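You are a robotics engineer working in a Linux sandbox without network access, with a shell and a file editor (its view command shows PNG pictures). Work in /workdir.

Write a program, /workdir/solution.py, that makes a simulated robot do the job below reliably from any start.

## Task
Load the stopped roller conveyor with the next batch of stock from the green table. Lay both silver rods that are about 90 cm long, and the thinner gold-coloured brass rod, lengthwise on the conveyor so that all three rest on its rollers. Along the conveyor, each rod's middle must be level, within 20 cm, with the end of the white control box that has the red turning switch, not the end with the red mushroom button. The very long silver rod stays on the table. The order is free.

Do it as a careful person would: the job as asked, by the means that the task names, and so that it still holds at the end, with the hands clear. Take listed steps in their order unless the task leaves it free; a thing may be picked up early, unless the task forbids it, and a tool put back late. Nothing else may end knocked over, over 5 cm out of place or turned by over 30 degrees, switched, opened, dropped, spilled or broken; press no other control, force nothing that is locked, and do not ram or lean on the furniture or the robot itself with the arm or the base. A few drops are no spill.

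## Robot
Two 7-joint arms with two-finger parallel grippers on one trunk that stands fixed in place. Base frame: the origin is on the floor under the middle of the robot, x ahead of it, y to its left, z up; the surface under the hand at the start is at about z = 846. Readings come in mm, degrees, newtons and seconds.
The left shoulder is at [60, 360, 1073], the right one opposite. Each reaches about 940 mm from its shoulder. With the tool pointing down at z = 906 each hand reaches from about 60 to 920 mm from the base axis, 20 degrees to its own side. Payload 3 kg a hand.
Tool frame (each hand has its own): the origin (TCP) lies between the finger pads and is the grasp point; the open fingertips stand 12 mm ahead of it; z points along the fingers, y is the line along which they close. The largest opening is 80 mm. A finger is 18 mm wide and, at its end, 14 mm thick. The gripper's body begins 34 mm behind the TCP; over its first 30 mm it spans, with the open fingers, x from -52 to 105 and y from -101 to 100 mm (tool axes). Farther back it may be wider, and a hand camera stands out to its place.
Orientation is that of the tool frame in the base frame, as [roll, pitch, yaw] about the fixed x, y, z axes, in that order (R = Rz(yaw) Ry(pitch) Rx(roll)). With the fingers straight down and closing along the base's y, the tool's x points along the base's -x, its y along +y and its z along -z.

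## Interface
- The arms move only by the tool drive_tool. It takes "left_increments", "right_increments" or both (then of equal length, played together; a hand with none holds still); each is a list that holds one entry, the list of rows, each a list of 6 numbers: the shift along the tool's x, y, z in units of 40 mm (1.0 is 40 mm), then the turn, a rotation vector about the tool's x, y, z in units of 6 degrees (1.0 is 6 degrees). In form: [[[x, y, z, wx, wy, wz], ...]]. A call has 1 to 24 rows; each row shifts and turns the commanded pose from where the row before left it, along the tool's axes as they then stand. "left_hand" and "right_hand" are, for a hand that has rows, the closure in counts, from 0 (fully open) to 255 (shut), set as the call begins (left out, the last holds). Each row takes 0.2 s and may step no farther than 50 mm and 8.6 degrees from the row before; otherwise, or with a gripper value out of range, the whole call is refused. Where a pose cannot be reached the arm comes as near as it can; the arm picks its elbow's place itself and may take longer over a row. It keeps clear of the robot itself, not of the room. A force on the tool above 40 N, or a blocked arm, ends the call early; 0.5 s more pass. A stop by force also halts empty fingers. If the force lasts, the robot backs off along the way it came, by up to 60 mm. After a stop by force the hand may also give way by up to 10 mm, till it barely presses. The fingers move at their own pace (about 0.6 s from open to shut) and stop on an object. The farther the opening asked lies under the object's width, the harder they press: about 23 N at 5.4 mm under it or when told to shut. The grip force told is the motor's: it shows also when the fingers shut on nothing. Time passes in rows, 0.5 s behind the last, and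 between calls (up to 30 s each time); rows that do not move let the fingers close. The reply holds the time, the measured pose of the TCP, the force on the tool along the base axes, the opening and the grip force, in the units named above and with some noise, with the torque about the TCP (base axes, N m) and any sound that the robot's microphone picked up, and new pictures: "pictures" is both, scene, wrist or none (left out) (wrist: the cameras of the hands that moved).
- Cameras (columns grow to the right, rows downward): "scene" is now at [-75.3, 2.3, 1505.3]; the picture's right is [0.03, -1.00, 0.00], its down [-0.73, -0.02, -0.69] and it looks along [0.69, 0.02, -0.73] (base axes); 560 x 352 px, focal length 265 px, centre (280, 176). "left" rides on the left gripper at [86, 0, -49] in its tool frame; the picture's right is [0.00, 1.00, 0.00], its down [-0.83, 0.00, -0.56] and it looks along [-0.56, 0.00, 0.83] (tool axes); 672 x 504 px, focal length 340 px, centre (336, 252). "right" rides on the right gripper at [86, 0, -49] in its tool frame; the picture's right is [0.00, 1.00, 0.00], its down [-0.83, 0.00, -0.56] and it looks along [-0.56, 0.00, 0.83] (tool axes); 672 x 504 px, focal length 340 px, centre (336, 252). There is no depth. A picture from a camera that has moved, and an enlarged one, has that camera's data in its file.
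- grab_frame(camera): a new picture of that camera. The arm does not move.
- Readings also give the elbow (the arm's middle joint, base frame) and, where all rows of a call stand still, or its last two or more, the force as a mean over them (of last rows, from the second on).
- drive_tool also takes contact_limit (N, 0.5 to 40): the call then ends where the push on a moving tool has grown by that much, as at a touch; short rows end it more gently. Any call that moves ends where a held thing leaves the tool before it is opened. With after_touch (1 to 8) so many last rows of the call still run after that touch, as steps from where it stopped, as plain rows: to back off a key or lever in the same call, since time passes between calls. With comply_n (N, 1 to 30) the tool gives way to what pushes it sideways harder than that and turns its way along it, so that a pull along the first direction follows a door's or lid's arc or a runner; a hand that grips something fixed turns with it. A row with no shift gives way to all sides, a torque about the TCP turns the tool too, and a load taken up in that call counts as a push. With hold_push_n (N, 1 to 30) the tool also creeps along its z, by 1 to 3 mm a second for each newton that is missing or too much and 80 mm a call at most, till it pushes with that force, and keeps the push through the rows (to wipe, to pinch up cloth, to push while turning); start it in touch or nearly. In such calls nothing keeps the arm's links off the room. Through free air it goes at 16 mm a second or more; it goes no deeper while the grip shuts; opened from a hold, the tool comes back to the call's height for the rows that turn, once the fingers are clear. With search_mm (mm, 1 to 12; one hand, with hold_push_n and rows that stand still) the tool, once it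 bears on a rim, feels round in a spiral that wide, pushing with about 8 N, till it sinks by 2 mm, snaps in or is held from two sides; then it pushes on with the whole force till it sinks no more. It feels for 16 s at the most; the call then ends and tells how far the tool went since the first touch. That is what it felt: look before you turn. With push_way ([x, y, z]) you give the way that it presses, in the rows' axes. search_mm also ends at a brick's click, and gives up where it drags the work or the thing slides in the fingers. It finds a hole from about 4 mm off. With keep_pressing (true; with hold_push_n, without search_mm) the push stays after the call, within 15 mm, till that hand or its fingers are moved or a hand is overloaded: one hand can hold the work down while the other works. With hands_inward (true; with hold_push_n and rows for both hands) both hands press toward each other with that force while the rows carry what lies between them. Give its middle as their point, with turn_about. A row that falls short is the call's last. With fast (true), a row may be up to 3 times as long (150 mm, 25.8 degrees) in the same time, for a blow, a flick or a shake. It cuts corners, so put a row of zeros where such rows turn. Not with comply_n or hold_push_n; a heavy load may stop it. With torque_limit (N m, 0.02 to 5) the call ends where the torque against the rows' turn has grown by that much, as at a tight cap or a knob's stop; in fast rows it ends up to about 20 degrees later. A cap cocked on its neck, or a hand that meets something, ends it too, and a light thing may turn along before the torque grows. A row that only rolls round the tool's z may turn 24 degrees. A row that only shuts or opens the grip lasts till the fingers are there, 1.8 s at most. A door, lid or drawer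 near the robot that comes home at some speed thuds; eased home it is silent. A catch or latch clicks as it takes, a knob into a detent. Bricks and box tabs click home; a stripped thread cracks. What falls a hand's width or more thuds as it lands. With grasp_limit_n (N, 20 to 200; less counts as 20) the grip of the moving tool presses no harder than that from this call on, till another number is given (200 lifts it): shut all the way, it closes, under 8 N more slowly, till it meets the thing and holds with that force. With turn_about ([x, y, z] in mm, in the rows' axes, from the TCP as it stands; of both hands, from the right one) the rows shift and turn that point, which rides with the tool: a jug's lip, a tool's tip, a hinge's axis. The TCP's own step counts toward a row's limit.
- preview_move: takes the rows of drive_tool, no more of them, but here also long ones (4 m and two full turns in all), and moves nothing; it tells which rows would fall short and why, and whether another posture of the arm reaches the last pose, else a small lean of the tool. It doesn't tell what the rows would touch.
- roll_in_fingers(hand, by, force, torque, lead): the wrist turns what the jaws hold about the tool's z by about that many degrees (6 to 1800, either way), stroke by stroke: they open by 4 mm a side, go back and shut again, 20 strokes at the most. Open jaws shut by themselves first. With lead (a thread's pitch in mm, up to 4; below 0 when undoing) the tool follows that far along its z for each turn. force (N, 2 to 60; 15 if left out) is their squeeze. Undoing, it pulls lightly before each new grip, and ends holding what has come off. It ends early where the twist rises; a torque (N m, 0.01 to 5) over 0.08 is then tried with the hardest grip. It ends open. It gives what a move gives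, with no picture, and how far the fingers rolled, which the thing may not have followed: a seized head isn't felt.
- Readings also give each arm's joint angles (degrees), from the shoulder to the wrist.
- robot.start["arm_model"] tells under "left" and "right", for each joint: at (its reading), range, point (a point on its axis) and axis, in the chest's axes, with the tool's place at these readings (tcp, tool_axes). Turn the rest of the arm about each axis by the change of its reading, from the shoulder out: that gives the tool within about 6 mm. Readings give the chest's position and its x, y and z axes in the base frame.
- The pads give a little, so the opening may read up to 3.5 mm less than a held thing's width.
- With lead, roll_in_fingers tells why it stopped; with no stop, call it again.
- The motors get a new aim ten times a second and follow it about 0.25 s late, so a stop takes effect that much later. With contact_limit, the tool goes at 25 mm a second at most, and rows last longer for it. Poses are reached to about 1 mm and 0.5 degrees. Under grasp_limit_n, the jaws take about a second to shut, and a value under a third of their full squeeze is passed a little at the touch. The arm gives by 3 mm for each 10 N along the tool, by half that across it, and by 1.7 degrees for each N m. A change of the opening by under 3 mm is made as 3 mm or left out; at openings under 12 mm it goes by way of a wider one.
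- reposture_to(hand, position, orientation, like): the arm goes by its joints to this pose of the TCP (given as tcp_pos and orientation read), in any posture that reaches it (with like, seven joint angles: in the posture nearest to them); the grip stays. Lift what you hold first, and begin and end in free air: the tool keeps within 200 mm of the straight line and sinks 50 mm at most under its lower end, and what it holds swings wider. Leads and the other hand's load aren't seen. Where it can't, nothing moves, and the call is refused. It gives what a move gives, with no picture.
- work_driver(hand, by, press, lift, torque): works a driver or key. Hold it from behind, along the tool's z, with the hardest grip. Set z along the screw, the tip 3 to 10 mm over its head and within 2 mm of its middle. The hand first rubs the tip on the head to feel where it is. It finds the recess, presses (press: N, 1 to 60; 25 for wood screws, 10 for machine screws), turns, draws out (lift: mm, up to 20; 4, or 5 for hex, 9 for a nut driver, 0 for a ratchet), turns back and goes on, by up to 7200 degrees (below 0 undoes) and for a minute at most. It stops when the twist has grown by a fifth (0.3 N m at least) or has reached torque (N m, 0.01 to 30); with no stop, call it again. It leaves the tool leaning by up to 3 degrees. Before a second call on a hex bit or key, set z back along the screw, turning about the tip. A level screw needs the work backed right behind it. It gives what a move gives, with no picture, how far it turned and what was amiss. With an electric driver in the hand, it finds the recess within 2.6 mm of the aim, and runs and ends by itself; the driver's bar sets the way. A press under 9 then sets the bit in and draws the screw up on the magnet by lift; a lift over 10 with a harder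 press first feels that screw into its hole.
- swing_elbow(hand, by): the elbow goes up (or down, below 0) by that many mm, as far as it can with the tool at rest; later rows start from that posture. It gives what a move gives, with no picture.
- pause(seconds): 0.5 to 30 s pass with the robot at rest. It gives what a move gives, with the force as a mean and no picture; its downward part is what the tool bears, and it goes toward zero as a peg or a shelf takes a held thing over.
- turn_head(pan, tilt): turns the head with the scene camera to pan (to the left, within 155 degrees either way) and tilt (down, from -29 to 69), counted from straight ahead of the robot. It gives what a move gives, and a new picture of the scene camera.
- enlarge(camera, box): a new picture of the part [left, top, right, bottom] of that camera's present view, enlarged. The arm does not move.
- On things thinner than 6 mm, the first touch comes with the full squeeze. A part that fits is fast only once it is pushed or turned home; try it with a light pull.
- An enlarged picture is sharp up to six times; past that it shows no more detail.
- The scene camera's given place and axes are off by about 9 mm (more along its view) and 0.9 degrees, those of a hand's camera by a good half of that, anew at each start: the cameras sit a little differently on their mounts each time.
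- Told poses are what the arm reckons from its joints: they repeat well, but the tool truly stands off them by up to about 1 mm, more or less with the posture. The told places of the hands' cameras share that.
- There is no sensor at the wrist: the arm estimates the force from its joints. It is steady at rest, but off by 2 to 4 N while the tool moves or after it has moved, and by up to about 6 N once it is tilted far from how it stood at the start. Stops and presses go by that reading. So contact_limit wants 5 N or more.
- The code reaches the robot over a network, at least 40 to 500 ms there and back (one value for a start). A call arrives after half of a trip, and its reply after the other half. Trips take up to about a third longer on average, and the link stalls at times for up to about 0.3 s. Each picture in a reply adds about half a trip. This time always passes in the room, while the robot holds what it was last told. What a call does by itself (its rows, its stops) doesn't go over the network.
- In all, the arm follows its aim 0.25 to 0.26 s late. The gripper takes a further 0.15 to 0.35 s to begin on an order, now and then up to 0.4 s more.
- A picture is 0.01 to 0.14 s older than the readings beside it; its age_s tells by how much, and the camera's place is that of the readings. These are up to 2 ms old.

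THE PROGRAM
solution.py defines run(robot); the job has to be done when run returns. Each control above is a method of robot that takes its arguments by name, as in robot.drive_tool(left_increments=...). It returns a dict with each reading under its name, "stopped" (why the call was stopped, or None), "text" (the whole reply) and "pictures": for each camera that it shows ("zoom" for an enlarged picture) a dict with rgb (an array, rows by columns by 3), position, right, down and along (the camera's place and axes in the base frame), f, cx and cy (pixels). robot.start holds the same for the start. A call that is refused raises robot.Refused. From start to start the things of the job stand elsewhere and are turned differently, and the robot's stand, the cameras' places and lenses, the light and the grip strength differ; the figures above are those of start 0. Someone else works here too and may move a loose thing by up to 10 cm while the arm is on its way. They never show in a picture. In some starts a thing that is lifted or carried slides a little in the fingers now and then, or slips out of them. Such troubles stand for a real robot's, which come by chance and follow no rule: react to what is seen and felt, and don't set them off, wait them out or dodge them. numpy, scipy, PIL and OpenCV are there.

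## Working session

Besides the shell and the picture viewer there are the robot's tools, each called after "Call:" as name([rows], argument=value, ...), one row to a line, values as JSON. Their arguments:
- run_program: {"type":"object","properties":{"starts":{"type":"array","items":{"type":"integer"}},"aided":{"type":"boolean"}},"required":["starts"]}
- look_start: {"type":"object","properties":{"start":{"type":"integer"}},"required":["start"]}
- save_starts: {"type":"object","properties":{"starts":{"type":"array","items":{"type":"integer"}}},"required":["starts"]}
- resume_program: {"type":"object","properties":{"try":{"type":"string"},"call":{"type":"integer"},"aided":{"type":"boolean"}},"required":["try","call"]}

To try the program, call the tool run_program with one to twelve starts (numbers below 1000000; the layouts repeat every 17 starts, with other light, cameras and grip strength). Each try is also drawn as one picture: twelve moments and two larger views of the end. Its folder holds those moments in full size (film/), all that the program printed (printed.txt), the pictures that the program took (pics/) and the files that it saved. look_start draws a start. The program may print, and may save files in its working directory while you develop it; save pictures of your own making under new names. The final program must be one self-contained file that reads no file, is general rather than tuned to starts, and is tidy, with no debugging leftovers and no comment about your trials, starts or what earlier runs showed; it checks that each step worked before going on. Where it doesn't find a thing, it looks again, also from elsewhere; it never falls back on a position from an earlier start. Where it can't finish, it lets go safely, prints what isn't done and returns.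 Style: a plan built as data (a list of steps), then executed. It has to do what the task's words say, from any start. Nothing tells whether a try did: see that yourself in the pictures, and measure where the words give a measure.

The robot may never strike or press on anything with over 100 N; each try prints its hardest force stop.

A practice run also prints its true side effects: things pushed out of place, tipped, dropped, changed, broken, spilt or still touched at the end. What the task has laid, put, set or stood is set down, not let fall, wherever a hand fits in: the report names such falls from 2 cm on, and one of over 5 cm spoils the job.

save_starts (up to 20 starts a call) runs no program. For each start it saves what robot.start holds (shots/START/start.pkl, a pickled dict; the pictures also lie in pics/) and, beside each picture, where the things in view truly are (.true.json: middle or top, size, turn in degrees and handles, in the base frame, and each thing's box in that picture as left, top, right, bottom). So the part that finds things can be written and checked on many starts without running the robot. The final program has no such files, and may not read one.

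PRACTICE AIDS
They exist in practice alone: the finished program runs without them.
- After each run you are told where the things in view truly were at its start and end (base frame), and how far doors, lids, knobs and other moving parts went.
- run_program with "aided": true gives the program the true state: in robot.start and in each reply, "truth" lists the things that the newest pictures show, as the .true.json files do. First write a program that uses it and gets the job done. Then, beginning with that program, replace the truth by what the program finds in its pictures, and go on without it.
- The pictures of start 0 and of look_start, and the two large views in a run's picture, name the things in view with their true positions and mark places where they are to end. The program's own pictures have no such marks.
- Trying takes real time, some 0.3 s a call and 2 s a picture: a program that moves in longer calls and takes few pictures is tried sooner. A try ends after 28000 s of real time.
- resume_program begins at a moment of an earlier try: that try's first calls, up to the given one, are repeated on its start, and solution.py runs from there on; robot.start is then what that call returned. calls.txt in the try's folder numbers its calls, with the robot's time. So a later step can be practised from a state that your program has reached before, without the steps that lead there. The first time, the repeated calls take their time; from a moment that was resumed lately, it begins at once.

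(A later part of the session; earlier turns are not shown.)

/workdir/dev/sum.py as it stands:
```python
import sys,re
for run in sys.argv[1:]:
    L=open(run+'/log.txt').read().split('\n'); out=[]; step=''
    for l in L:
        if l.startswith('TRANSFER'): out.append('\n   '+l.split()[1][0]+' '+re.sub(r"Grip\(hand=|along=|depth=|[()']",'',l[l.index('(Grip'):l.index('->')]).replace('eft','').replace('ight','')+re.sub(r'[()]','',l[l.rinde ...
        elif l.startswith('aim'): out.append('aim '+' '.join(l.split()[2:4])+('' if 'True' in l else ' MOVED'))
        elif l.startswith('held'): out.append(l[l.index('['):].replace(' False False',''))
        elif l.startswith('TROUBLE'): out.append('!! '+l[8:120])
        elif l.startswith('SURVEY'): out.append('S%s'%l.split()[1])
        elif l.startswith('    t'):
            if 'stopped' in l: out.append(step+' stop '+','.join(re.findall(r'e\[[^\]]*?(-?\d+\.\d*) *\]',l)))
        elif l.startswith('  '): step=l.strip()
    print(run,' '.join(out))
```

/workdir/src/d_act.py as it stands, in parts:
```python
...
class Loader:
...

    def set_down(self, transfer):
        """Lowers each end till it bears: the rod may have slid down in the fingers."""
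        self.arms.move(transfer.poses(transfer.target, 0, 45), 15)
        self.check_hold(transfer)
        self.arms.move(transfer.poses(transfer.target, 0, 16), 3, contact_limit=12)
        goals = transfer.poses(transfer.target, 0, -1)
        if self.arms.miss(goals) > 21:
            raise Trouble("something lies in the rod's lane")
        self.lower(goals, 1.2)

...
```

Call:
run_program(starts=[17,18,19,20,21,23,24,26], aided=true)

```text
start 17: the program ran to its end; ended at 242 s after 110 calls; force stops 0; side effects: none; picture: runs/015_start17/film.png
truly, at the start (base frame, mm): short silver rod middle [800.0, 204.0, 870.0], turned 0.0 degrees; roller conveyor top [475.0, -150.0, 850.0], turned 0.0 degrees; short silver rod middle [865.0, 140.0, 870.0], turned 0.0 degrees; brass rod middle [641.0, -298.0, 862.0], turned 177.0 degrees; red power switch middle [670.0, 195.0, 911.0], turned to 90.0 degrees (shut 0.0, open 90.0); black direction switch middle [670.0, 265.0, 912.0], turned to 0.0 degrees (shut 0.0, open 60.0); green start button middle [670.0, 330.0, 906.0], slid to -0.0 (shut 0.0, open 5.0); black stop button middle [670.0, 395.0, 906.0], slid to -0.0 (shut 0.0, open 5.0); conveyor roller middle [475.0, -286.0, 825.0], turned to 0.0 degrees (shut 0.0, open 360.0); conveyor roller middle [475.0, 109.0, 825.0], turned to 0.0 degrees (shut 0.0, open 360.0); conveyor roller middle [475.0, 307.0, 825.0], turned to 0.0 degrees (shut 0.0, open 360.0); conveyor roller middle [475.0, -88.0, 825.0], turned to 0.0 degrees (shut 0.0, open 360.0); red emergency stop middle [670.0, 535.0, 927.0], slid to 0.0 (shut 0.0, open 8.0); conveyor roller middle [475.0, -484.0, 825.0], turned to 0.0 degrees (shut 0.0, open 360.0)
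truly, at the end (base frame, mm): short silver rod middle [528.0, 144.0, 870.0], turned 0.0 degrees; roller conveyor top [475.0, -150.0, 850.0], turned 0.0 degrees; short silver rod middle [465.0, 113.0, 870.0], turned 0.0 degrees; brass rod middle [416.0, 142.0, 862.0], turned 180.0 degrees; red emergency stop middle [670.0, 535.0, 927.0], slid to 0.0 (shut 0.0, open 8.0); conveyor roller middle [475.0, -484.0, 825.0], turned to 0.0 degrees (shut 0.0, open 360.0); conveyor roller middle [475.0, 505.0, 825.0], turned to -0.0 degrees (shut 0.0, open 360.0); black stop button middle [670.0, 395.0, 906.0], slid to -0.0 (shut 0.0, open 5.0); green start button middle [670.0, 330.0, 906.0], slid to -0.0 (shut 0.0, open 5.0); conveyor roller middle [475.0, 307.0, 825.0], turned to 0.0 degrees (shut 0.0, open 360.0); black direction switch middle [670.0, 265.0, 912.0], turned to 0.0 degrees (shut 0.0, open 60.0); conveyor roller middle [475.0, -286.0, 825.0], turned to 0.8 degrees (shut 0.0, open 360.0); conveyor roller middle [475.0, -682.0, 825.0], turned to 0.0 degrees (shut 0.0, open 360.0); conveyor roller middle [475.0, 702.0, 825.0], turned to 0.0 degrees (shut 0.0, open 360.0)
truly, parts that move: red power switch turns from 0 (shut) to 90 (open) degrees: 90 at the start, 90 to 90 on the way, 90 at the end; black direction switch turns from 0 (shut) to 60 (open) degrees: 0 at the start, 0 to 0 on the way, 0 at the end; green start button slides from 0 (shut) to 5 (open) mm: -0 at the start, -0 to -0 on the way, -0 at the end; black stop button slides from 0 (shut) to 5 (open) mm: -0 at the start, -0 to -0 on the way, -0 at the end; conveyor roller turns from 0 (shut) to 360 (open) degrees: 0 at the start, 0 to 0.8 on the way, 0.8 at the end; conveyor roller turns from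 0 (shut) to 360 (open) degrees: 0 at the start, 0 to 0.2 on the way, 0.2 at the end; conveyor roller turns from 0 (shut) to 360 (open) degrees: 0 at the start, 0 to 0 on the way, 0 at the end; conveyor roller turns from 0 (shut) to 360 (open) degrees: 0 at the start, 0 to 0.1 on the way, 0.1 at the end
Starting the brass rod afresh: the rod is no longer where it was.
All three rods lie on the conveyor.

start 18: the program ran to its end; ended at 309 s after 119 calls; force stops 0; side effects: none; picture: runs/015_start18/film.png
truly, at the start (base frame, mm): short silver rod middle [730.0, 140.0, 870.0], turned 0.0 degrees; roller conveyor top [425.0, -150.0, 850.0], turned 0.0 degrees; short silver rod middle [815.0, 140.0, 870.0], turned 0.0 degrees; brass rod middle [632.0, -304.0, 862.0], turned -178.0 degrees; red power switch middle [620.0, 195.0, 911.0], turned to 90.0 degrees (shut 0.0, open 90.0); conveyor roller middle [425.0, -286.0, 825.0], turned to 0.0 degrees (shut 0.0, open 360.0); black direction switch middle [620.0, 265.0, 912.0], turned to 0.0 degrees (shut 0.0, open 60.0); green start button middle [620.0, 330.0, 906.0], slid to -0.0 (shut 0.0, open 5.0); conveyor roller middle [425.0, -484.0, 825.0], turned to 0.0 degrees (shut 0.0, open 360.0); conveyor roller middle [425.0, -88.0, 825.0], turned to 0.0 degrees (shut 0.0, open 360.0); conveyor roller middle [425.0, 109.0, 825.0], turned to 0.0 degrees (shut 0.0, open 360.0); black stop button middle [620.0, 395.0, 906.0], slid to -0.0 (shut 0.0, open 5.0); conveyor roller middle [425.0, 307.0, 825.0], turned to 0.0 degrees (shut 0.0, open 360.0); blue index button middle [620.0, 465.0, 906.0], slid to -0.0 (shut 0.0, open 5.0); red emergency stop middle [620.0, 535.0, 927.0], slid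 to 0.0 (shut 0.0, open 8.0); conveyor roller middle [425.0, -682.0, 825.0], turned to 0.0 degrees (shut 0.0, open 360.0)
truly, at the end (base frame, mm): short silver rod middle [479.0, 143.0, 870.0], turned 0.0 degrees; roller conveyor top [425.0, -150.0, 850.0], turned 0.0 degrees; short silver rod middle [417.0, 145.0, 870.0], turned 0.0 degrees; brass rod middle [365.0, 144.0, 862.0], turned 180.0 degrees; red emergency stop middle [620.0, 535.0, 927.0], slid to 0.0 (shut 0.0, open 8.0); black stop button middle [620.0, 395.0, 906.0], slid to -0.0 (shut 0.0, open 5.0); green start button middle [620.0, 330.0, 906.0], slid to -0.0 (shut 0.0, open 5.0); conveyor roller middle [425.0, -484.0, 825.0], turned to 0.0 degrees (shut 0.0, open 360.0); conveyor roller middle [425.0, 505.0, 825.0], turned to 0.0 degrees (shut 0.0, open 360.0); black direction switch middle [620.0, 265.0, 912.0], turned to 0.0 degrees (shut 0.0, open 60.0); conveyor roller middle [425.0, 307.0, 825.0], turned to 0.0 degrees (shut 0.0, open 360.0); conveyor roller middle [425.0, -286.0, 825.0], turned to -0.1 degrees (shut 0.0, open 360.0); conveyor roller middle [425.0, -682.0, 825.0], turned to 0.0 degrees (shut 0.0, open 360.0); rubber stamp middle [600.0, 730.0, 889.0], turned 90.0 degrees; conveyor roller middle [425.0, 702.0, 825.0], turned to 0.0 degrees (shut 0.0, open 360.0); red power switch middle [620.0, 195.0, 911.0], turned to 90.0 degrees (shut 0.0, open 90.0)
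truly, parts that move: red power switch turns from 0 (shut) to 90 (open) degrees: 90 at the start, 90 to 90 on the way, 90 at the end; conveyor roller turns from 0 (shut) to 360 (open) degrees: 0 at the start, -0.1 to 0 on the way, -0.1 at the end; black direction switch turns from 0 (shut) to 60 (open) degrees: 0 at the start, 0 to 0 on the way, 0 at the end; green start button slides from 0 (shut) to 5 (open) mm: -0 at the start, -0 to -0 on the way, -0 at the end; conveyor roller turns from 0 (shut) to 360 (open) degrees: 0 at the start, 0 to 0 on the way, 0 at the end; conveyor roller turns from 0 (shut) to 360 (open) degrees: 0 at the start, 0 to 0.1 on the way, 0.1 at the end; conveyor roller turns from 0 (shut) to 360 (open) degrees: 0 at the start, 0 to 0.2 on the way, 0.2 at the end; black stop button slides from 0 (shut) to 5 (open) mm: -0 at the start, -0 to -0 on the way, -0 at the end
Starting the brass rod afresh: the rod hangs askew.
All three rods lie on the conveyor.

start 19: the program ran to its end; ended at 294 s after 119 calls; force stops 0; side effects: none; picture: runs/015_start19/film.png
truly, at the start (base frame, mm): short silver rod middle [730.0, 40.0, 870.0], turned 0.0 degrees; roller conveyor top [425.0, -250.0, 850.0], turned 0.0 degrees; short silver rod middle [815.0, 40.0, 870.0], turned 0.0 degrees; brass rod middle [639.0, -564.0, 862.0], turned -178.0 degrees; red power switch middle [620.0, 95.0, 911.0], turned to 90.0 degrees (shut 0.0, open 90.0); black direction switch middle [620.0, 165.0, 912.0], turned to 0.0 degrees (shut 0.0, open 60.0); conveyor roller middle [425.0, 9.0, 825.0], turned to 0.0 degrees (shut 0.0, open 360.0); conveyor roller middle [425.0, -386.0, 825.0], turned to 0.0 degrees (shut 0.0, open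 360.0); conveyor roller middle [425.0, -188.0, 825.0], turned to 0.0 degrees (shut 0.0, open 360.0); green start button middle [620.0, 230.0, 906.0], slid to -0.0 (shut 0.0, open 5.0); conveyor roller middle [425.0, 207.0, 825.0], turned to 0.0 degrees (shut 0.0, open 360.0); black stop button middle [620.0, 295.0, 906.0], slid to -0.0 (shut 0.0, open 5.0); conveyor roller middle [425.0, -584.0, 825.0], turned to 0.0 degrees (shut 0.0, open 360.0)
truly, at the end (base frame, mm): short silver rod middle [480.0, 44.0, 870.0], turned 0.0 degrees; roller conveyor top [425.0, -250.0, 850.0], turned 0.0 degrees; short silver rod middle [417.0, 23.0, 870.0], turned 0.0 degrees; brass rod middle [365.0, 43.0, 862.0], turned -180.0 degrees; red emergency stop middle [620.0, 435.0, 927.0], slid to 0.0 (shut 0.0, open 8.0); blue index button middle [620.0, 365.0, 906.0], slid to -0.0 (shut 0.0, open 5.0); conveyor roller middle [425.0, 405.0, 825.0], turned to -0.0 degrees (shut 0.0, open 360.0); black stop button middle [620.0, 295.0, 906.0], slid to -0.0 (shut 0.0, open 5.0); rubber stamp middle [600.0, 630.0, 889.0], turned 90.0 degrees; conveyor roller middle [425.0, -386.0, 825.0], turned to -0.0 degrees (shut 0.0, open 360.0); conveyor roller middle [425.0, -584.0, 825.0], turned to 0.0 degrees (shut 0.0, open 360.0); conveyor roller middle [425.0, 602.0, 825.0], turned to 0.0 degrees (shut 0.0, open 360.0); green start button middle [620.0, 230.0, 906.0], slid to -0.0 (shut 0.0, open 5.0)
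truly, parts that move: red power switch turns from 0 (shut) to 90 (open) degrees: 90 at the start, 90 to 90 on the way, 90 at the end; black direction switch turns from 0 (shut) to 60 (open) degrees: 0 at the start, 0 to 0 on the way, 0 at the end; conveyor roller turns from 0 (shut) to 360 (open) degrees: 0 at the start, 0 to 0.1 on the way, 0.1 at the end; conveyor roller turns from 0 (shut) to 360 (open) degrees: 0 at the start, 0 to 0 on the way, -0 at the end; conveyor roller turns from 0 (shut) to 360 (open) degrees: 0 at the start, 0 to 0.1 on the way, 0.1 at the end; green start button slides from 0 (shut) to 5 (open) mm: -0 at the start, -0 to -0 on the way, -0 at the end; conveyor roller turns from 0 (shut) to 360 (open) degrees: 0 at the start, 0 to 0 on the way, 0 at the end; black stop button slides from 0 (shut) to 5 (open) mm: -0 at the start, -0 to -0 on the way, -0 at the end
Starting the brass rod afresh: the rod hangs askew.
All three rods lie on the conveyor.

start 20: the program ran to its end; ended at 247 s after 109 calls; force stops 0; side effects: none; picture: runs/015_start20/film.png
truly, at the start (base frame, mm): short silver rod middle [730.0, 90.0, 870.0], turned 0.0 degrees; roller conveyor top [425.0, -200.0, 850.0], turned 0.0 degrees; short silver rod middle [815.0, 90.0, 870.0], turned 0.0 degrees; brass rod middle [612.0, -537.0, 862.0], turned 179.0 degrees; red power switch middle [620.0, 145.0, 911.0], turned to 90.0 degrees (shut 0.0, open 90.0); black direction switch middle [620.0, 215.0, 912.0], turned to 0.0 degrees (shut 0.0, open 60.0); conveyor roller middle [425.0, -336.0, 825.0], turned to 0.0 degrees (shut 0.0, open 360.0); green start button middle [620.0, 280.0, 906.0], slid to -0.0 (shut 0.0, open 5.0);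 conveyor roller middle [425.0, -534.0, 825.0], turned to 0.0 degrees (shut 0.0, open 360.0); black stop button middle [620.0, 345.0, 906.0], slid to -0.0 (shut 0.0, open 5.0); conveyor roller middle [425.0, -138.0, 825.0], turned to 0.0 degrees (shut 0.0, open 360.0); conveyor roller middle [425.0, 59.0, 825.0], turned to 0.0 degrees (shut 0.0, open 360.0); blue index button middle [620.0, 415.0, 906.0], slid to -0.0 (shut 0.0, open 5.0); conveyor roller middle [425.0, 257.0, 825.0], turned to 0.0 degrees (shut 0.0, open 360.0); long silver rod middle [890.0, -200.0, 870.0], turned 0.0 degrees; red emergency stop middle [620.0, 485.0, 927.0], slid to 0.0 (shut 0.0, open 8.0)
truly, at the end (base frame, mm): short silver rod middle [479.0, 93.0, 870.0], turned 0.0 degrees; roller conveyor top [425.0, -200.0, 850.0], turned 0.0 degrees; short silver rod middle [417.0, 1.0, 870.0], turned 0.0 degrees; brass rod middle [366.0, 91.0, 862.0], turned -180.0 degrees; red emergency stop middle [620.0, 485.0, 927.0], slid to 0.0 (shut 0.0, open 8.0); blue index button middle [620.0, 415.0, 906.0], slid to -0.0 (shut 0.0, open 5.0); black stop button middle [620.0, 345.0, 906.0], slid to -0.0 (shut 0.0, open 5.0); conveyor roller middle [425.0, 455.0, 825.0], turned to -0.1 degrees (shut 0.0, open 360.0); conveyor roller middle [425.0, -534.0, 825.0], turned to 0.0 degrees (shut 0.0, open 360.0); green start button middle [620.0, 280.0, 906.0], slid to -0.0 (shut 0.0, open 5.0); conveyor roller middle [425.0, -336.0, 825.0], turned to -0.0 degrees (shut 0.0, open 360.0); rubber stamp middle [600.0, 680.0, 889.0], turned 90.0 degrees; conveyor roller middle [425.0, 652.0, 825.0], turned to 0.0 degrees (shut 0.0, open 360.0); black direction switch middle [620.0, 215.0, 912.0], turned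 to 0.0 degrees (shut 0.0, open 60.0); conveyor roller middle [425.0, 257.0, 825.0], turned to 0.1 degrees (shut 0.0, open 360.0)
truly, parts that move: red power switch turns from 0 (shut) to 90 (open) degrees: 90 at the start, 90 to 90 on the way, 90 at the end; black direction switch turns from 0 (shut) to 60 (open) degrees: 0 at the start, 0 to 0 on the way, 0 at the end; conveyor roller turns from 0 (shut) to 360 (open) degrees: 0 at the start, 0 to 0 on the way, -0 at the end; green start button slides from 0 (shut) to 5 (open) mm: -0 at the start, -0 to -0 on the way, -0 at the end; conveyor roller turns from 0 (shut) to 360 (open) degrees: 0 at the start, 0 to 0 on the way, 0 at the end; black stop button slides from 0 (shut) to 5 (open) mm: -0 at the start, -0 to -0 on the way, -0 at the end; conveyor roller turns from 0 (shut) to 360 (open) degrees: 0 at the start, 0 to 0.1 on the way, 0.1 at the end; conveyor roller turns from 0 (shut) to 360 (open) degrees: 0 at the start, 0 to 0.1 on the way, 0.1 at the end
Starting the silver rod afresh: the rod is no longer where it was.
All three rods lie on the conveyor.

start 21: the program ran to its end; ended at 238 s after 96 calls; force stops 0; side effects: none; picture: runs/015_start21/film.png
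truly, at the start (base frame, mm): short silver rod middle [730.0, 90.0, 870.0], turned 0.0 degrees; roller conveyor top [425.0, -200.0, 850.0], turned 0.0 degrees; short silver rod middle [815.0, 90.0, 870.0], turned 0.0 degrees; brass rod middle [619.0, -379.0, 862.0], turned -177.0 degrees; black direction switch middle [620.0, 215.0, 912.0], turned to 0.0 degrees (shut 0.0, open 60.0); red power switch middle [620.0, 145.0, 911.0], turned to 90.0 degrees (shut 0.0, open 90.0); green start button middle [620.0, 280.0, 906.0], slid to -0.0 (shut 0.0, open 5.0); black stop button middle [620.0, 345.0, 906.0], slid to -0.0 (shut 0.0, open 5.0); blue index button middle [620.0, 415.0, 906.0], slid to -0.0 (shut 0.0, open 5.0); red emergency stop middle [620.0, 485.0, 927.0], slid to 0.0 (shut 0.0, open 8.0); conveyor roller middle [425.0, -336.0, 825.0], turned to 0.0 degrees (shut 0.0, open 360.0); conveyor roller middle [425.0, 257.0, 825.0], turned to 0.0 degrees (shut 0.0, open 360.0); conveyor roller middle [425.0, 59.0, 825.0], turned to 0.0 degrees (shut 0.0, open 360.0); conveyor roller middle [425.0, -534.0, 825.0], turned to 0.0 degrees (shut 0.0, open 360.0); conveyor roller middle [425.0, -138.0, 825.0], turned to 0.0 degrees (shut 0.0, open 360.0)
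truly, at the end (base frame, mm): short silver rod middle [479.0, 94.0, 870.0], turned 0.0 degrees; roller conveyor top [425.0, -200.0, 850.0], turned 0.0 degrees; short silver rod middle [417.0, -60.0, 870.0], turned 0.0 degrees; brass rod middle [365.0, 89.0, 862.0], turned -180.0 degrees; red emergency stop middle [620.0, 485.0, 927.0], slid to 0.0 (shut 0.0, open 8.0); blue index button middle [620.0, 415.0, 906.0], slid to -0.0 (shut 0.0, open 5.0); black stop button middle [620.0, 345.0, 906.0], slid to -0.0 (shut 0.0, open 5.0); conveyor roller middle [425.0, 455.0, 825.0], turned to 0.0 degrees (shut 0.0, open 360.0); conveyor roller middle [425.0, -534.0, 825.0], turned to 0.0 degrees (shut 0.0, open 360.0); green start button middle [620.0, 280.0, 906.0], slid to -0.0 (shut 0.0, open 5.0); conveyor roller middle [425.0, -336.0, 825.0], turned to 0.3 degrees (shut 0.0, open 360.0); rubber stamp middle [600.0, 680.0, 889.0], turned 90.0 degrees; conveyor roller middle [425.0, 652.0, 825.0], turned to 0.0 degrees (shut 0.0, open 360.0); black direction switch middle [620.0, 215.0, 912.0], turned to 0.0 degrees (shut 0.0, open 60.0); conveyor roller middle [425.0, 257.0, 825.0], turned to 0.0 degrees (shut 0.0, open 360.0)
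truly, parts that move: black direction switch turns from 0 (shut) to 60 (open) degrees: 0 at the start, 0 to 0 on the way, 0 at the end; red power switch turns from 0 (shut) to 90 (open) degrees: 90 at the start, 90 to 90 on the way, 90 at the end; green start button slides from 0 (shut) to 5 (open) mm: -0 at the start, -0 to -0 on the way, -0 at the end; black stop button slides from 0 (shut) to 5 (open) mm: -0 at the start, -0 to -0 on the way, -0 at the end; blue index button slides from 0 (shut) to 5 (open) mm: -0 at the start, -0 to -0 on the way, -0 at the end; red emergency stop slides from 0 (shut) to 8 (open) mm: 0 at the start, 0 to 0 on the way, 0 at the end; conveyor roller turns from 0 (shut) to 360 (open) degrees: 0 at the start, 0 to 0.5 on the way, 0.3 at the end; conveyor roller turns from 0 (shut) to 360 (open) degrees: 0 at the start, 0 to 0 on the way, 0 at the end
All three rods lie on the conveyor.

start 23: the program ran to its end; ended at 273 s after 118 calls; force stops 0; side effects: none; picture: runs/015_start23/film.png
truly, at the start (base frame, mm): short silver rod middle [730.0, 90.0, 870.0], turned 0.0 degrees; roller conveyor top [425.0, -200.0, 850.0], turned 0.0 degrees; short silver rod middle [815.0, 90.0, 870.0], turned 0.0 degrees; brass rod middle [596.0, -345.0, 862.0], turned -2.0 degrees; red power switch middle [620.0, 145.0, 911.0], turned to 90.0 degrees (shut 0.0, open 90.0); black direction switch middle [620.0, 215.0, 912.0], turned to 0.0 degrees (shut 0.0, open 60.0); green start button middle [620.0, 280.0, 906.0], slid to -0.0 (shut 0.0, open 5.0); black stop button middle [620.0, 345.0, 906.0], slid to -0.0 (shut 0.0, open 5.0); conveyor roller middle [425.0, 59.0, 825.0], turned to 0.0 degrees (shut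 0.0, open 360.0); conveyor roller middle [425.0, 257.0, 825.0], turned to 0.0 degrees (shut 0.0, open 360.0); conveyor roller middle [425.0, -336.0, 825.0], turned to 0.0 degrees (shut 0.0, open 360.0); blue index button middle [620.0, 415.0, 906.0], slid to -0.0 (shut 0.0, open 5.0); conveyor roller middle [425.0, -534.0, 825.0], turned to 0.0 degrees (shut 0.0, open 360.0); conveyor roller middle [425.0, -138.0, 825.0], turned to 0.0 degrees (shut 0.0, open 360.0); red emergency stop middle [620.0, 485.0, 927.0], slid to 0.0 (shut 0.0, open 8.0)
truly, at the end (base frame, mm): short silver rod middle [477.0, 96.0, 870.0], turned 0.0 degrees; roller conveyor top [425.0, -200.0, 850.0], turned 0.0 degrees; short silver rod middle [417.0, 32.0, 870.0], turned 0.0 degrees; brass rod middle [364.0, 94.0, 862.0], turned 0.0 degrees; red emergency stop middle [620.0, 485.0, 927.0], slid to 0.0 (shut 0.0, open 8.0); blue index button middle [620.0, 415.0, 906.0], slid to -0.0 (shut 0.0, open 5.0); black stop button middle [620.0, 345.0, 906.0], slid to -0.0 (shut 0.0, open 5.0); conveyor roller middle [425.0, 455.0, 825.0], turned to -0.0 degrees (shut 0.0, open 360.0); conveyor roller middle [425.0, -534.0, 825.0], turned to 0.0 degrees (shut 0.0, open 360.0); green start button middle [620.0, 280.0, 906.0], slid to -0.0 (shut 0.0, open 5.0); conveyor roller middle [425.0, -336.0, 825.0], turned to 0.3 degrees (shut 0.0, open 360.0); rubber stamp middle [600.0, 680.0, 889.0], turned 90.0 degrees; conveyor roller middle [425.0, 652.0, 825.0], turned to 0.0 degrees (shut 0.0, open 360.0); black direction switch middle [620.0, 215.0, 912.0], turned to 0.0 degrees (shut 0.0, open 60.0); conveyor roller middle [425.0, 257.0, 825.0], turned to 0.0 degrees (shut 0.0, open 360.0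)
truly, parts that move: red power switch turns from 0 (shut) to 90 (open) degrees: 90 at the start, 90 to 90 on the way, 90 at the end; black direction switch turns from 0 (shut) to 60 (open) degrees: 0 at the start, 0 to 0 on the way, 0 at the end; green start button slides from 0 (shut) to 5 (open) mm: -0 at the start, -0 to -0 on the way, -0 at the end; black stop button slides from 0 (shut) to 5 (open) mm: -0 at the start, -0 to -0 on the way, -0 at the end; conveyor roller turns from 0 (shut) to 360 (open) degrees: 0 at the start, 0 to 0.2 on the way, 0.2 at the end; conveyor roller turns from 0 (shut) to 360 (open) degrees: 0 at the start, 0 to 0 on the way, 0 at the end; conveyor roller turns from 0 (shut) to 360 (open) degrees: 0 at the start, -0.1 to 0.3 on the way, 0.3 at the end; blue index button slides from 0 (shut) to 5 (open) mm: -0 at the start, -0 to -0 on the way, -0 at the end
Starting the brass rod afresh: the rod is not between the fingers.
All three rods lie on the conveyor.

start 24: the program ran to its end; ended at 699 s after 280 calls; force stops 0; side effects: brass rod was dropped, not set down; picture: runs/015_start24/film.png
truly, at the start (base frame, mm): short silver rod middle [680.0, 140.0, 870.0], turned 0.0 degrees; roller conveyor top [375.0, -150.0, 850.0], turned 0.0 degrees; short silver rod middle [765.0, 140.0, 870.0], turned 0.0 degrees; brass rod middle [543.0, -318.0, 862.0], turned 2.0 degrees; black direction switch middle [570.0, 265.0, 912.0], turned to 0.0 degrees (shut 0.0, open 60.0); red power switch middle [570.0, 195.0, 911.0], turned to 90.0 degrees (shut 0.0, open 90.0); green start button middle [570.0, 330.0, 906.0], slid to -0.0 (shut 0.0, open 5.0); black stop button middle [570.0, 395.0, 906.0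], slid to -0.0 (shut 0.0, open 5.0); conveyor roller middle [375.0, -286.0, 825.0], turned to 0.0 degrees (shut 0.0, open 360.0); blue index button middle [570.0, 465.0, 906.0], slid to -0.0 (shut 0.0, open 5.0); conveyor roller middle [375.0, -484.0, 825.0], turned to 0.0 degrees (shut 0.0, open 360.0); red emergency stop middle [570.0, 535.0, 927.0], slid to 0.0 (shut 0.0, open 8.0); conveyor roller middle [375.0, -88.0, 825.0], turned to 0.0 degrees (shut 0.0, open 360.0); conveyor roller middle [375.0, 307.0, 825.0], turned to 0.0 degrees (shut 0.0, open 360.0)
truly, at the end (base frame, mm): short silver rod middle [680.0, 140.0, 870.0], turned 0.0 degrees; roller conveyor top [375.0, -150.0, 850.0], turned 0.0 degrees; short silver rod middle [765.0, 140.0, 870.0], turned 0.0 degrees; brass rod middle [294.0, -319.0, 863.0], turned 1.0 degrees; red emergency stop middle [570.0, 535.0, 927.0], slid to 0.0 (shut 0.0, open 8.0); blue index button middle [570.0, 465.0, 906.0], slid to -0.0 (shut 0.0, open 5.0); black stop button middle [570.0, 395.0, 906.0], slid to -0.0 (shut 0.0, open 5.0); green start button middle [570.0, 330.0, 906.0], slid to -0.0 (shut 0.0, open 5.0); black direction switch middle [570.0, 265.0, 912.0], turned to 0.0 degrees (shut 0.0, open 60.0); conveyor roller middle [375.0, -484.0, 825.0], turned to 0.0 degrees (shut 0.0, open 360.0); conveyor roller middle [375.0, 505.0, 825.0], turned to 0.0 degrees (shut 0.0, open 360.0); conveyor roller middle [375.0, 307.0, 825.0], turned to 0.0 degrees (shut 0.0, open 360.0); red power switch middle [570.0, 195.0, 911.0], turned to 90.0 degrees (shut 0.0, open 90.0); conveyor roller middle [375.0, -286.0, 825.0], turned to 0.0 degrees (shut 0.0, open 360.0); conveyor roller middle [375.0, -682.0,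 825.0], turned to -0.2 degrees (shut 0.0, open 360.0); conveyor roller middle [375.0, 702.0, 825.0], turned to 0.0 degrees (shut 0.0, open 360.0)
truly, parts that move: black direction switch turns from 0 (shut) to 60 (open) degrees: 0 at the start, 0 to 0 on the way, 0 at the end; red power switch turns from 0 (shut) to 90 (open) degrees: 90 at the start, 90 to 90 on the way, 90 at the end; green start button slides from 0 (shut) to 5 (open) mm: -0 at the start, -0 to -0 on the way, -0 at the end; black stop button slides from 0 (shut) to 5 (open) mm: -0 at the start, -0 to -0 on the way, -0 at the end; conveyor roller turns from 0 (shut) to 360 (open) degrees: 0 at the start, 0 to 0 on the way, 0 at the end; blue index button slides from 0 (shut) to 5 (open) mm: -0 at the start, -0 to -0 on the way, -0 at the end; conveyor roller turns from 0 (shut) to 360 (open) degrees: 0 at the start, 0 to 0 on the way, 0 at the end; red emergency stop slides from 0 (shut) to 8 (open) mm: 0 at the start, 0 to 0 on the way, 0 at the end
Starting the brass rod afresh: the rod is not between the fingers.
Starting the brass rod afresh: the fingers did not get down beside the rod.
Starting the brass rod afresh: the fingers did not get down beside the rod.
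Starting the brass rod afresh: the fingers did not get down beside the rod.
Starting the brass rod afresh: the fingers did not get down beside the rod.
Starting the brass rod afresh: the fingers did not get down beside the rod.
Starting the brass rod afresh: the fingers did not get down beside the rod.
Starting the brass rod afresh: a move did not arrive (out of reach).
Starting the brass rod afresh: a move did not arrive (out of reach).
Starting the brass rod afresh: a move did not arrive (out of reach).
Not done: rods not seen on the conveyor: brass, silver, silver.

start 26: the program ran to its end; ended at 273 s after 118 calls; force stops 0; side effects: none; picture: runs/015_start26/film.png
truly, at the start (base frame, mm): short silver rod middle [750.0, 158.0, 870.0], turned 179.0 degrees; roller conveyor top [425.0, -150.0, 850.0], turned 0.0 degrees; short silver rod middle [815.0, 140.0, 870.0], turned 0.0 degrees; brass rod middle [653.0, -389.0, 862.0], turned 178.0 degrees; red power switch middle [620.0, 195.0, 911.0], turned to 90.0 degrees (shut 0.0, open 90.0); black direction switch middle [620.0, 265.0, 912.0], turned to 0.0 degrees (shut 0.0, open 60.0); green start button middle [620.0, 330.0, 906.0], slid to -0.0 (shut 0.0, open 5.0); conveyor roller middle [425.0, 109.0, 825.0], turned to 0.0 degrees (shut 0.0, open 360.0); black stop button middle [620.0, 395.0, 906.0], slid to -0.0 (shut 0.0, open 5.0); conveyor roller middle [425.0, -286.0, 825.0], turned to 0.0 degrees (shut 0.0, open 360.0); conveyor roller middle [425.0, 307.0, 825.0], turned to 0.0 degrees (shut 0.0, open 360.0); conveyor roller middle [425.0, -484.0, 825.0], turned to 0.0 degrees (shut 0.0, open 360.0); blue index button middle [620.0, 465.0, 906.0], slid to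 -0.0 (shut 0.0, open 5.0); conveyor roller middle [425.0, -88.0, 825.0], turned to 0.0 degrees (shut 0.0, open 360.0); long silver rod middle [890.0, -150.0, 870.0], turned 0.0 degrees
truly, at the end (base frame, mm): short silver rod middle [480.0, 143.0, 870.0], turned 180.0 degrees; roller conveyor top [425.0, -150.0, 850.0], turned 0.0 degrees; short silver rod middle [417.0, 84.0, 870.0], turned 0.0 degrees; brass rod middle [365.0, 141.0, 862.0], turned -180.0 degrees; red emergency stop middle [620.0, 535.0, 927.0], slid to 0.0 (shut 0.0, open 8.0); blue index button middle [620.0, 465.0, 906.0], slid to -0.0 (shut 0.0, open 5.0); black stop button middle [620.0, 395.0, 906.0], slid to -0.0 (shut 0.0, open 5.0); green start button middle [620.0, 330.0, 906.0], slid to -0.0 (shut 0.0, open 5.0); conveyor roller middle [425.0, -484.0, 825.0], turned to 0.0 degrees (shut 0.0, open 360.0); conveyor roller middle [425.0, 505.0, 825.0], turned to 0.0 degrees (shut 0.0, open 360.0); black direction switch middle [620.0, 265.0, 912.0], turned to 0.0 degrees (shut 0.0, open 60.0); conveyor roller middle [425.0, 307.0, 825.0], turned to 0.1 degrees (shut 0.0, open 360.0); conveyor roller middle [425.0, -286.0, 825.0], turned to 0.1 degrees (shut 0.0, open 360.0); conveyor roller middle [425.0, -682.0, 825.0], turned to 0.0 degrees (shut 0.0, open 360.0); rubber stamp middle [600.0, 730.0, 889.0], turned 90.0 degrees; conveyor roller middle [425.0, 702.0, 825.0], turned to 0.0 degrees (shut 0.0, open 360.0)
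truly, parts that move: red power switch turns from 0 (shut) to 90 (open) degrees: 90 at the start, 90 to 90 on the way, 90 at the end; black direction switch turns from 0 (shut) to 60 (open) degrees: 0 at the start, 0 to 0 on the way, 0 at the end; green start button slides from 0 (shut) to 5 (open) mm: -0 at the start, -0 to -0 on the way, -0 at the end; conveyor roller turns from 0 (shut) to 360 (open) degrees: 0 at the start, 0 to 0.7 on the way, 0.7 at the end; black stop button slides from 0 (shut) to 5 (open) mm: -0 at the start, -0 to -0 on the way, -0 at the end; conveyor roller turns from 0 (shut) to 360 (open) degrees: 0 at the start, 0 to 0.1 on the way, 0.1 at the end; conveyor roller turns from 0 (shut) to 360 (open) degrees: 0 at the start, 0 to 0.1 on the way, 0.1 at the end; conveyor roller turns from 0 (shut) to 360 (open) degrees: 0 at the start, 0 to 0 on the way, 0 at the end
Starting the silver rod afresh: the rod is not between the fingers.
All three rods lie on the conveyor.
```

```bash
cd /workdir && python3 dev/sum.py runs/015* | sed 's/set_down //g' | cut -c1-200; grep -A28 DROPPED runs/015_start24/log.txt | cut -c1-230; grep "SURVEY\|TRUE" runs/015_start2[136]/log.txt | cut -c1-220
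```

```text
runs/015_start17 S18 
   b r, 0.0, -1, lean 0 [9.5, 2.9] aim 0.1 -2.8 MOVED !! Trouble('the rod is no longer where it was') S28 
   b r, 0.0, -1, lean 0 [12.4, 2.9] aim -0.2 -2.8 [0.5 0.5] S39 
   s l, -110.0, 4, r, -375.0, 4 lean 0 [5.1, 3.7, 6.2, 3.7] aim -0.1 0.3 aim -0.3 0.6 stop 1.3,0.7 S49 
   s l, 250.0, 2, r, -390.0, 2 lean 6 [17.1, 1.3, 17.1, 3.0] aim -0.7 0.2 aim -0.1 0.2 stop 3.3,0.7 S59
runs/015_start18 S18 
   b r, 0.0, -1, lean 0 [7.6, 2.9] aim 0.1 -2.9 [5.8 2.4] !! Trouble('the rod hangs askew') S29 
   b r, 0.0, -1, lean 0 [7.5, 2.9] aim -0.3 -4.0 [-2.1 -2.1] S40 
   s l, -50.0, 4, r, -375.0, 4 lean 0 [4.0, 3.7, 10.4, 3.7] aim -0.3 0.6 aim -0.1 -0.1 S50 
   s l, 250.0, 2, r, -375.0, 2 lean 0 [12.4, 2.3, 12.4, 2.1] aim -1.1 1.4 aim -0.7 -0.7 stop 0.6,3.8 stop 1.6 S60
runs/015_start19 S18 
   b r, 0.0, -1, lean 0 [21.5, 2.9] aim -0.8 -2.8 [-10.4  -6.6] !! Trouble('the rod hangs askew') check_level stop 0.8 S29 
   b r, 0.0, -1, lean 0 [21.5, 2.9] aim -0.4 -3.9 [-1.9 -1.9] S40 
   s l, -50.0, 4, r, -375.0, 4 lean 0 [4.0, 3.7, 10.4, 3.7] aim -0.9 0.3 aim -1.0 0.2 S50 
   s l, 250.0, 2, r, -390.0, 4 lean 0 [12.4, 2.3, 10.4, 2.3] aim -0.1 0.4 aim -0.8 0.3 S60
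runs/015_start20 S18 
   b r, 0.0, -1, lean 0 [21.5, 2.9] aim 0.4 -0.9 [0.2 0.2] S29 
   s l, -20.0, 4, r, -375.0, 4 lean 0 [10.4, 3.7, 10.4, 3.7] aim -0.4 -0.6 MOVED aim 0.1 0.7 MOVED !! Trouble('the rod is no longer where it was') S39 
   s l, -50.0, 4, r, -375.0, 4 lean 0 [4.0, 3.7, 10.4, 3.7] aim -0.7 -0.1 aim 0.0 0.7 S49 
   s l, 250.0, 4, r, -375.0, 4 lean 0 [10.4, 2.1, 10.4, 10.0] aim -0.4 -0.0 aim -0.3 0.1 S59
runs/015_start21 S18 
   b r, 0.0, -1, lean 0 [10.4, 2.9] aim -0.1 -4.3 [-1.4 -1.9] S29 
   s l, -50.0, 4, r, -375.0, 4 lean 0 [4.0, 3.7, 10.4, 3.7] aim -0.5 0.7 aim -0.8 0.2 stop 1.6,1.9 S39 
   s l, 250.0, 2, r, -390.0, 4 lean 0 [12.4, 1.8, 10.4, 10.0] aim -0.4 0.8 aim -0.7 0.8 stop 0.6,1.9 S49
runs/015_start23 S18 
   b r, 0.0, -1, lean 0 [17.2, 2.9] aim 0.4 -5.2 !! Trouble('the rod is not between the fingers') S28 
   b r, 0.0, -1, lean 0 [16.9, 2.9] aim 0.6 -5.2 [-0.4 -1.5] S39 
   s l, -50.0, 4, r, -375.0, 4 lean 0 [4.0, 3.7, 10.4, 3.7] aim 0.1 -0.0 aim 0.4 0.5 stop 1.4,1.9 S49 
   s l, 250.0, 2, r, -390.0, 4 lean 0 [12.4, 2.5, 10.4, 8.0] aim 0.8 0.0 aim 0.3 -0.0 S59
runs/015_start24 S18 
   b r, 0.0, -1, lean 0 [14.3, 2.9] aim -0.2 -1.8 [-1.3 -2.3] !! Trouble('the rod is not between the fingers') S39 
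   b l, 0.0, -1, lean 0 [-2.2, 2.9] aim 0.4 -2.9 descend stop 24.2 descend stop 24.3 !! Trouble('the fingers did not get down beside the rod') S59 
   b l, 0.0, -1, lean 0 [-2.3, 2.9] aim 0.1 -2.9 descend stop 24. descend stop 24. !! Trouble('the fingers did not get down beside the rod') S79 
   b l, 0.0, -1, lean 0 [-2.4, 2.9] aim 0.0 -1.8 descend stop 24.1 descend stop 23.9 !! Trouble('the fingers did not get down beside the rod') S99 
   b l, 0.0, -1, lean 0 [-2.4, 2.9] aim 0.3 -1.8 descend stop 24.2 descend stop 23.9 !! Trouble('the fingers did not get down beside the rod') S119 
   b l, 0.0, -1, lean 0 [-2.3, 2.9] aim 0.3 -1.8 descend stop 24.2 descend stop 24.2 !! Trouble('the fingers did not get down beside the rod') S139 
   b l, 0.0, -1, lean 0 [-2.3, 2.9] aim 0.4 -0.7 descend stop 24.2 descend stop 23.9 !! Trouble('the fingers did not get down beside the rod') S159 
   b l, 0.0, -1, lean 0 [-2.4, 2.9] !! Trouble('a move did not arrive (out of reach)') S177 
   b l, 0.0, -1, lean 0 [-2.2, 2.9] !! Trouble('a move did not arrive (out of reach)') S195 
   b l, 0.0, -1, lean 0 [-2.4, 2.9] !! Trouble('a move did not arrive (out of reach)') S213
runs/015_start26 S18 
   b r, 0.0, -1, lean 0 [21.5, 2.9] aim -0.1 -3.9 [-1. -2.] S29 
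   s l, -65.0, 4, r, -375.0, 4 lean 0 [6.0, 3.7, 10.2, 3.7] aim -0.3 1.4 aim -0.3 0.2 !! Trouble('the rod is not between the fingers') S39 
   s l, -95.0, 4, r, -375.0, 4 lean 0 [5.8, 3.7, 10.2, 3.7] aim -0.9 1.6 aim -0.4 0.8 S49 
   s l, 250.0, 4, r, -390.0, 4 lean 0 [10.4, 2.2, 10.4, 2.0] aim -1.2 0.9 aim -0.4 -0.3 stop 0.9,0.7 S59
DROPPED
    t65 r [ 374.7 -320.4  918.3] e[-0.1 -0.4 -0.2] F[ 1.6 -1.4  0.8] w0.0 
TROUBLE Trouble('the rod is not between the fingers')
  survey
TRUE short s [680.0, 140.0, 870.0] y0.0 t0; short s [765.0, 140.0, 870.0] y0.0 t0; brass r [294.0, -319.0, 863.0] y1.0 t7;
SURVEY 39 goal 140 brass [ 293.4 -319.8] 0.58 800; long [840.1 -73.6] -0.05 2145; silver [766.5 139.1] -0.05 900; silver [681.2 141.8] -0.09 895;
TRANSFER brass [ 293.4 -319.8  862.5] 0.58 (Grip(hand='left', along=(0.0), depth=-1),) lean 0 -> [315.9 140.1 862.5] lift 907.5 [((-2.2), (2.9))]
  approach
    t120 l [ 295.4 -319.1  992.7] e[ 2.   0.7 -0.8] F[ 1.3 -1.5 -1. ] w29.6 r [ 299.6 -798.6 1100.3] e[ 1.3  1.2 -2.2] F[ 1.9 -1.3  0.6] w79.8 
  aim
    t123 l [ 291.7 -320.7  913.8] e[-1.7 -0.9  0.3] F[ 0.8  0.2 -3.1] w29.6 
aim left 0.4 -2.9 True
    t126 l [ 293.8 -319.5  901.4] e[-0.   0.3 -0.1] F[1.2 0.5 0.8] w29.6 
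  descend
    t129 l [ 294.4 -319.8  887.7] e[ 0.6 -0.  24.2] F[-0.3  0.2  0.2] w29.6 stopped in row 10 (left hand): the force on the tool changed by as much as was asked; the commanded pose now lies on the row's line, as far along as the t
    t130 l [ 293.6 -319.7  887.8] e[-0.2  0.1 24.3] F[ 0.6  0.  -2.2] w29.6 stopped in row 6 (left hand): the force on the tool changed by as much as was asked; the commanded pose now lies on the row's line, as far along as the to
TROUBLE Trouble('the fingers did not get down beside the rod')
  survey
TRUE short s [680.0, 140.0, 870.0] y0.0 t0; short s [765.0, 140.0, 870.0] y0.0 t0; brass r [294.0, -319.0, 863.0] y1.0 t7;
SURVEY 59 goal 140 brass [ 293.5 -319.8] 0.58 800; long [840.1 -71.1] -0.06 2140; silver [766.4 139.1] -0.06 900; silver [681.2 141.8] -0.06 895;
TRANSFER brass [ 293.5 -319.8  862.5] 0.58 (Grip(hand='left', along=(0.0), depth=-1),) lean 0 -> [315.9 140.1 862.5] lift 907.5 [((-2.3), (2.9))]
  approach
    t188 l [ 292.2 -319.1  996.5] e[-1.3  0.7  3. ] F[ 0.7  0.8 -1.7] w30.2 r [ 297.5 -799.2 1101.9] e[-0.9  0.6 -0.6] F[ 0.8 -0.1  1.3] w79.8 
  aim
    t190 l [ 292.1 -320.2  913.2] e[-1.4 -0.4 -0.3] F[-0.4 -0.1 -1.4] w30.2 
aim left 0.1 -2.9 True
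    t192 l [ 293.5 -319.8  901.1] e[-0.2 -0.  -0.4] F[-0.3  1.   0. ] w30.2 
  descend
    t195 l [ 293.8 -319.6  887.5] e[ 0.1  0.2 24. ] F[0.8 1.1 0.1] w30.2 stopped in row 10 (left hand): the force on the tool changed by as much as was asked; the commanded pose now lies on the row's line, as far along as the tool
runs/015_start21/log.txt:TRUE short s [730.0, 90.0, 870.0] y0.0 t0; short s [815.0, 90.0, 870.0] y0.0 t0; brass r [619.0, -379.0, 862.0] y-177.0 t0; long si [890.0, -200.0, 870.0] y0.0 t0;
runs/015_start21/log.txt:SURVEY 18 goal 91 brass [ 618.9 -377.7] 3.02 796; long [ 889.8 -115.5] -0.03 1800; silver [816.   89.6] -0.03 900; silver [731.1  87.2] -0.10 895;
runs/015_start21/log.txt:TRUE short s [730.0, 90.0, 870.0] y0.0 t0; short s [815.0, 90.0, 870.0] y0.0 t0; brass r [365.0, 89.0, 862.0] y-180.0 t0; long si [890.0, -200.0, 870.0] y0.0 t0;
runs/015_start21/log.txt:SURVEY 29 goal 91 brass [364.6  87.6] 0.21 795; long [ 890. -118.] -0.02 1795; silver [816.   87.1] -0.02 895; silver [731.1  87.2] -0.08 895;
runs/015_start21/log.txt:TRUE short s [478.0, 94.0, 870.0] y0.0 t0; short s [815.0, 90.0, 870.0] y0.0 t0; brass r [365.0, 89.0, 862.0] y-180.0 t0; long si [890.0, -200.0, 870.0] y0.0 t0;
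runs/015_start21/log.txt:SURVEY 39 goal 91 brass [364.7  87.6] 0.21 795; silver [815.8  89.6] -0.02 900; long [ 889.8 -118. ] -0.02 1795; silver [477.8  97.4] 0.03 875;
runs/015_start21/log.txt:TRUE short s [479.0, 94.0, 870.0] y0.0 t0; short s [417.0, -60.0, 870.0] y0.0 t0; brass r [365.0, 89.0, 862.0] y-180.0 t0; long si [890.0, -200.0, 870.0] y0.0 t0;
runs/015_start21/log.txt:SURVEY 49 goal 91 brass [364.7  87.6] 0.20 795; long [ 889.8 -118. ] -0.01 1795; silver [479.3  89.9] 0.01 890; silver [416.5 -60. ] -0.18 890;
runs/015_start23/log.txt:TRUE short s [730.0, 90.0, 870.0] y0.0 t0; short s [815.0, 90.0, 870.0] y0.0 t0; brass r [596.0, -345.0, 862.0] y-2.0 t0; long si [890.0, -200.0, 870.0] y0.0 t0;
runs/015_start23/log.txt:SURVEY 18 goal 93 brass [ 595.2 -345. ] -1.74 800; silver [814.1  90. ] 0.01 900; long [ 888.1 -112.6] 0.02 1805; silver [729.3  90. ] -0.03 900;
runs/015_start23/log.txt:TRUE short s [730.0, 90.0, 870.0] y0.0 t0; short s [815.0, 90.0, 870.0] y0.0 t0; brass r [596.0, -345.0, 863.0] y-2.0 t0; long si [890.0, -200.0, 870.0] y0.0 t0;
runs/015_start23/log.txt:SURVEY 28 goal 93 brass [ 595.  -345.1] -2.07 800; silver [814.1  90. ] 0.04 900; long [ 888.  -115.1] 0.01 1810; silver [729.3  90. ] -0.02 900;
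runs/015_start23/log.txt:TRUE short s [730.0, 90.0, 870.0] y0.0 t0; short s [815.0, 90.0, 870.0] y0.0 t0; brass r [364.0, 94.0, 862.0] y0.0 t0; long si [890.0, -200.0, 870.0] y0.0 t0;
runs/015_start23/log.txt:SURVEY 39 goal 93 brass [362.7  95. ] 0.38 800; silver [814.2  87.5] -0.02 895; long [ 888.2 -115.1] 0.00 1810; silver [729.4  87.5] -0.03 895;
runs/015_start23/log.txt:TRUE short s [477.0, 96.0, 870.0] y0.0 t0; short s [815.0, 90.0, 870.0] y0.0 t0; brass r [364.0, 94.0, 862.0] y0.0 t0; long si [890.0, -200.0, 870.0] y0.0 t0;
runs/015_start23/log.txt:SURVEY 49 goal 93 brass [362.8  95. ] 0.37 800; silver [814.1  90. ] 0.01 900; long [ 888.1 -115.1] 0.02 1810; silver [476.6 100. ] -0.10 880;
runs/015_start23/log.txt:TRUE short s [477.0, 96.0, 870.0] y0.0 t0; short s [417.0, 32.0, 870.0] y0.0 t0; brass r [364.0, 94.0, 862.0] y0.0 t0; long si [890.0, -200.0, 870.0] y0.0 t0;
runs/015_start23/log.txt:SURVEY 59 goal 93 brass [362.9  95. ] 0.40 800; long [ 888.2 -115.1] 0.03 1810; silver [476.5  95. ] -0.02 890; silver [415.1  35. ] -0.08 900;
runs/015_start26/log.txt:TRUE short s [750.0, 158.0, 870.0] y179.0 t0; short s [815.0, 140.0, 870.0] y0.0 t0; brass r [653.0, -389.0, 862.0] y178.0 t0; long si [890.0, -150.0, 870.0] y0.0 t0;
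runs/015_start26/log.txt:SURVEY 18 goal 144 brass [ 652.8 -385.3] -1.71 800; long [ 889.5 -115.6] -0.14 1790; silver [816.  139.5] -0.11 900; silver [750.7 157.2] -1.52 905;
runs/015_start26/log.txt:TRUE short s [750.0, 158.0, 870.0] y179.0 t0; short s [815.0, 140.0, 870.0] y0.0 t0; brass r [365.0, 141.0, 862.0] y-180.0 t0; long si [890.0, -150.0, 870.0] y0.0 t0;
runs/015_start26/log.txt:SURVEY 29 goal 144 brass [365.2 142.6] 0.04 795; long [ 889.5 -115.6] -0.12 1790; silver [816.  139.5] -0.08 900; silver [750.7 154.7] -1.52 900;
runs/015_start26/log.txt:TRUE short s [751.0, 156.0, 870.0] y178.0 t0; short s [815.0, 140.0, 870.0] y0.0 t0; brass r [365.0, 141.0, 862.0] y-180.0 t0; long si [890.0, -150.0, 870.0] y0.0 t0;
runs/015_start26/log.txt:SURVEY 39 goal 144 brass [365.2 142.6] 0.07 795; long [ 889.5 -113.1] -0.13 1785; silver [815.9 139.5] -0.13 900; silver [751.8 157.2] -1.75 895;
runs/015_start26/log.txt:TRUE short s [479.0, 143.0, 870.0] y180.0 t0; short s [815.0, 140.0, 870.0] y0.0 t0; brass r [365.0, 141.0, 862.0] y-180.0 t0; long si [890.0, -150.0, 870.0] y0.0 t0;
runs/015_start26/log.txt:SURVEY 49 goal 144 brass [365.2 142.6] 0.07 795; long [ 889.4 -118.1] -0.12 1795; silver [815.8 139.5] -0.11 900; silver [478.9 147.4] -0.20 885;
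runs/015_start26/log.txt:TRUE short s [480.0, 143.0, 870.0] y180.0 t0; short s [417.0, 84.0, 870.0] y0.0 t0; brass r [365.0, 141.0, 862.0] y-180.0 t0; long si [890.0, -150.0, 870.0] y0.0 t0;
runs/015_start26/log.txt:SURVEY 59 goal 144 brass [365.3 142.6] 0.00 795; long [ 889.4 -115.6] -0.12 1790; silver [480.2 144.9] -0.11 890; silver [416.7  90. ] -0.17 900;
```

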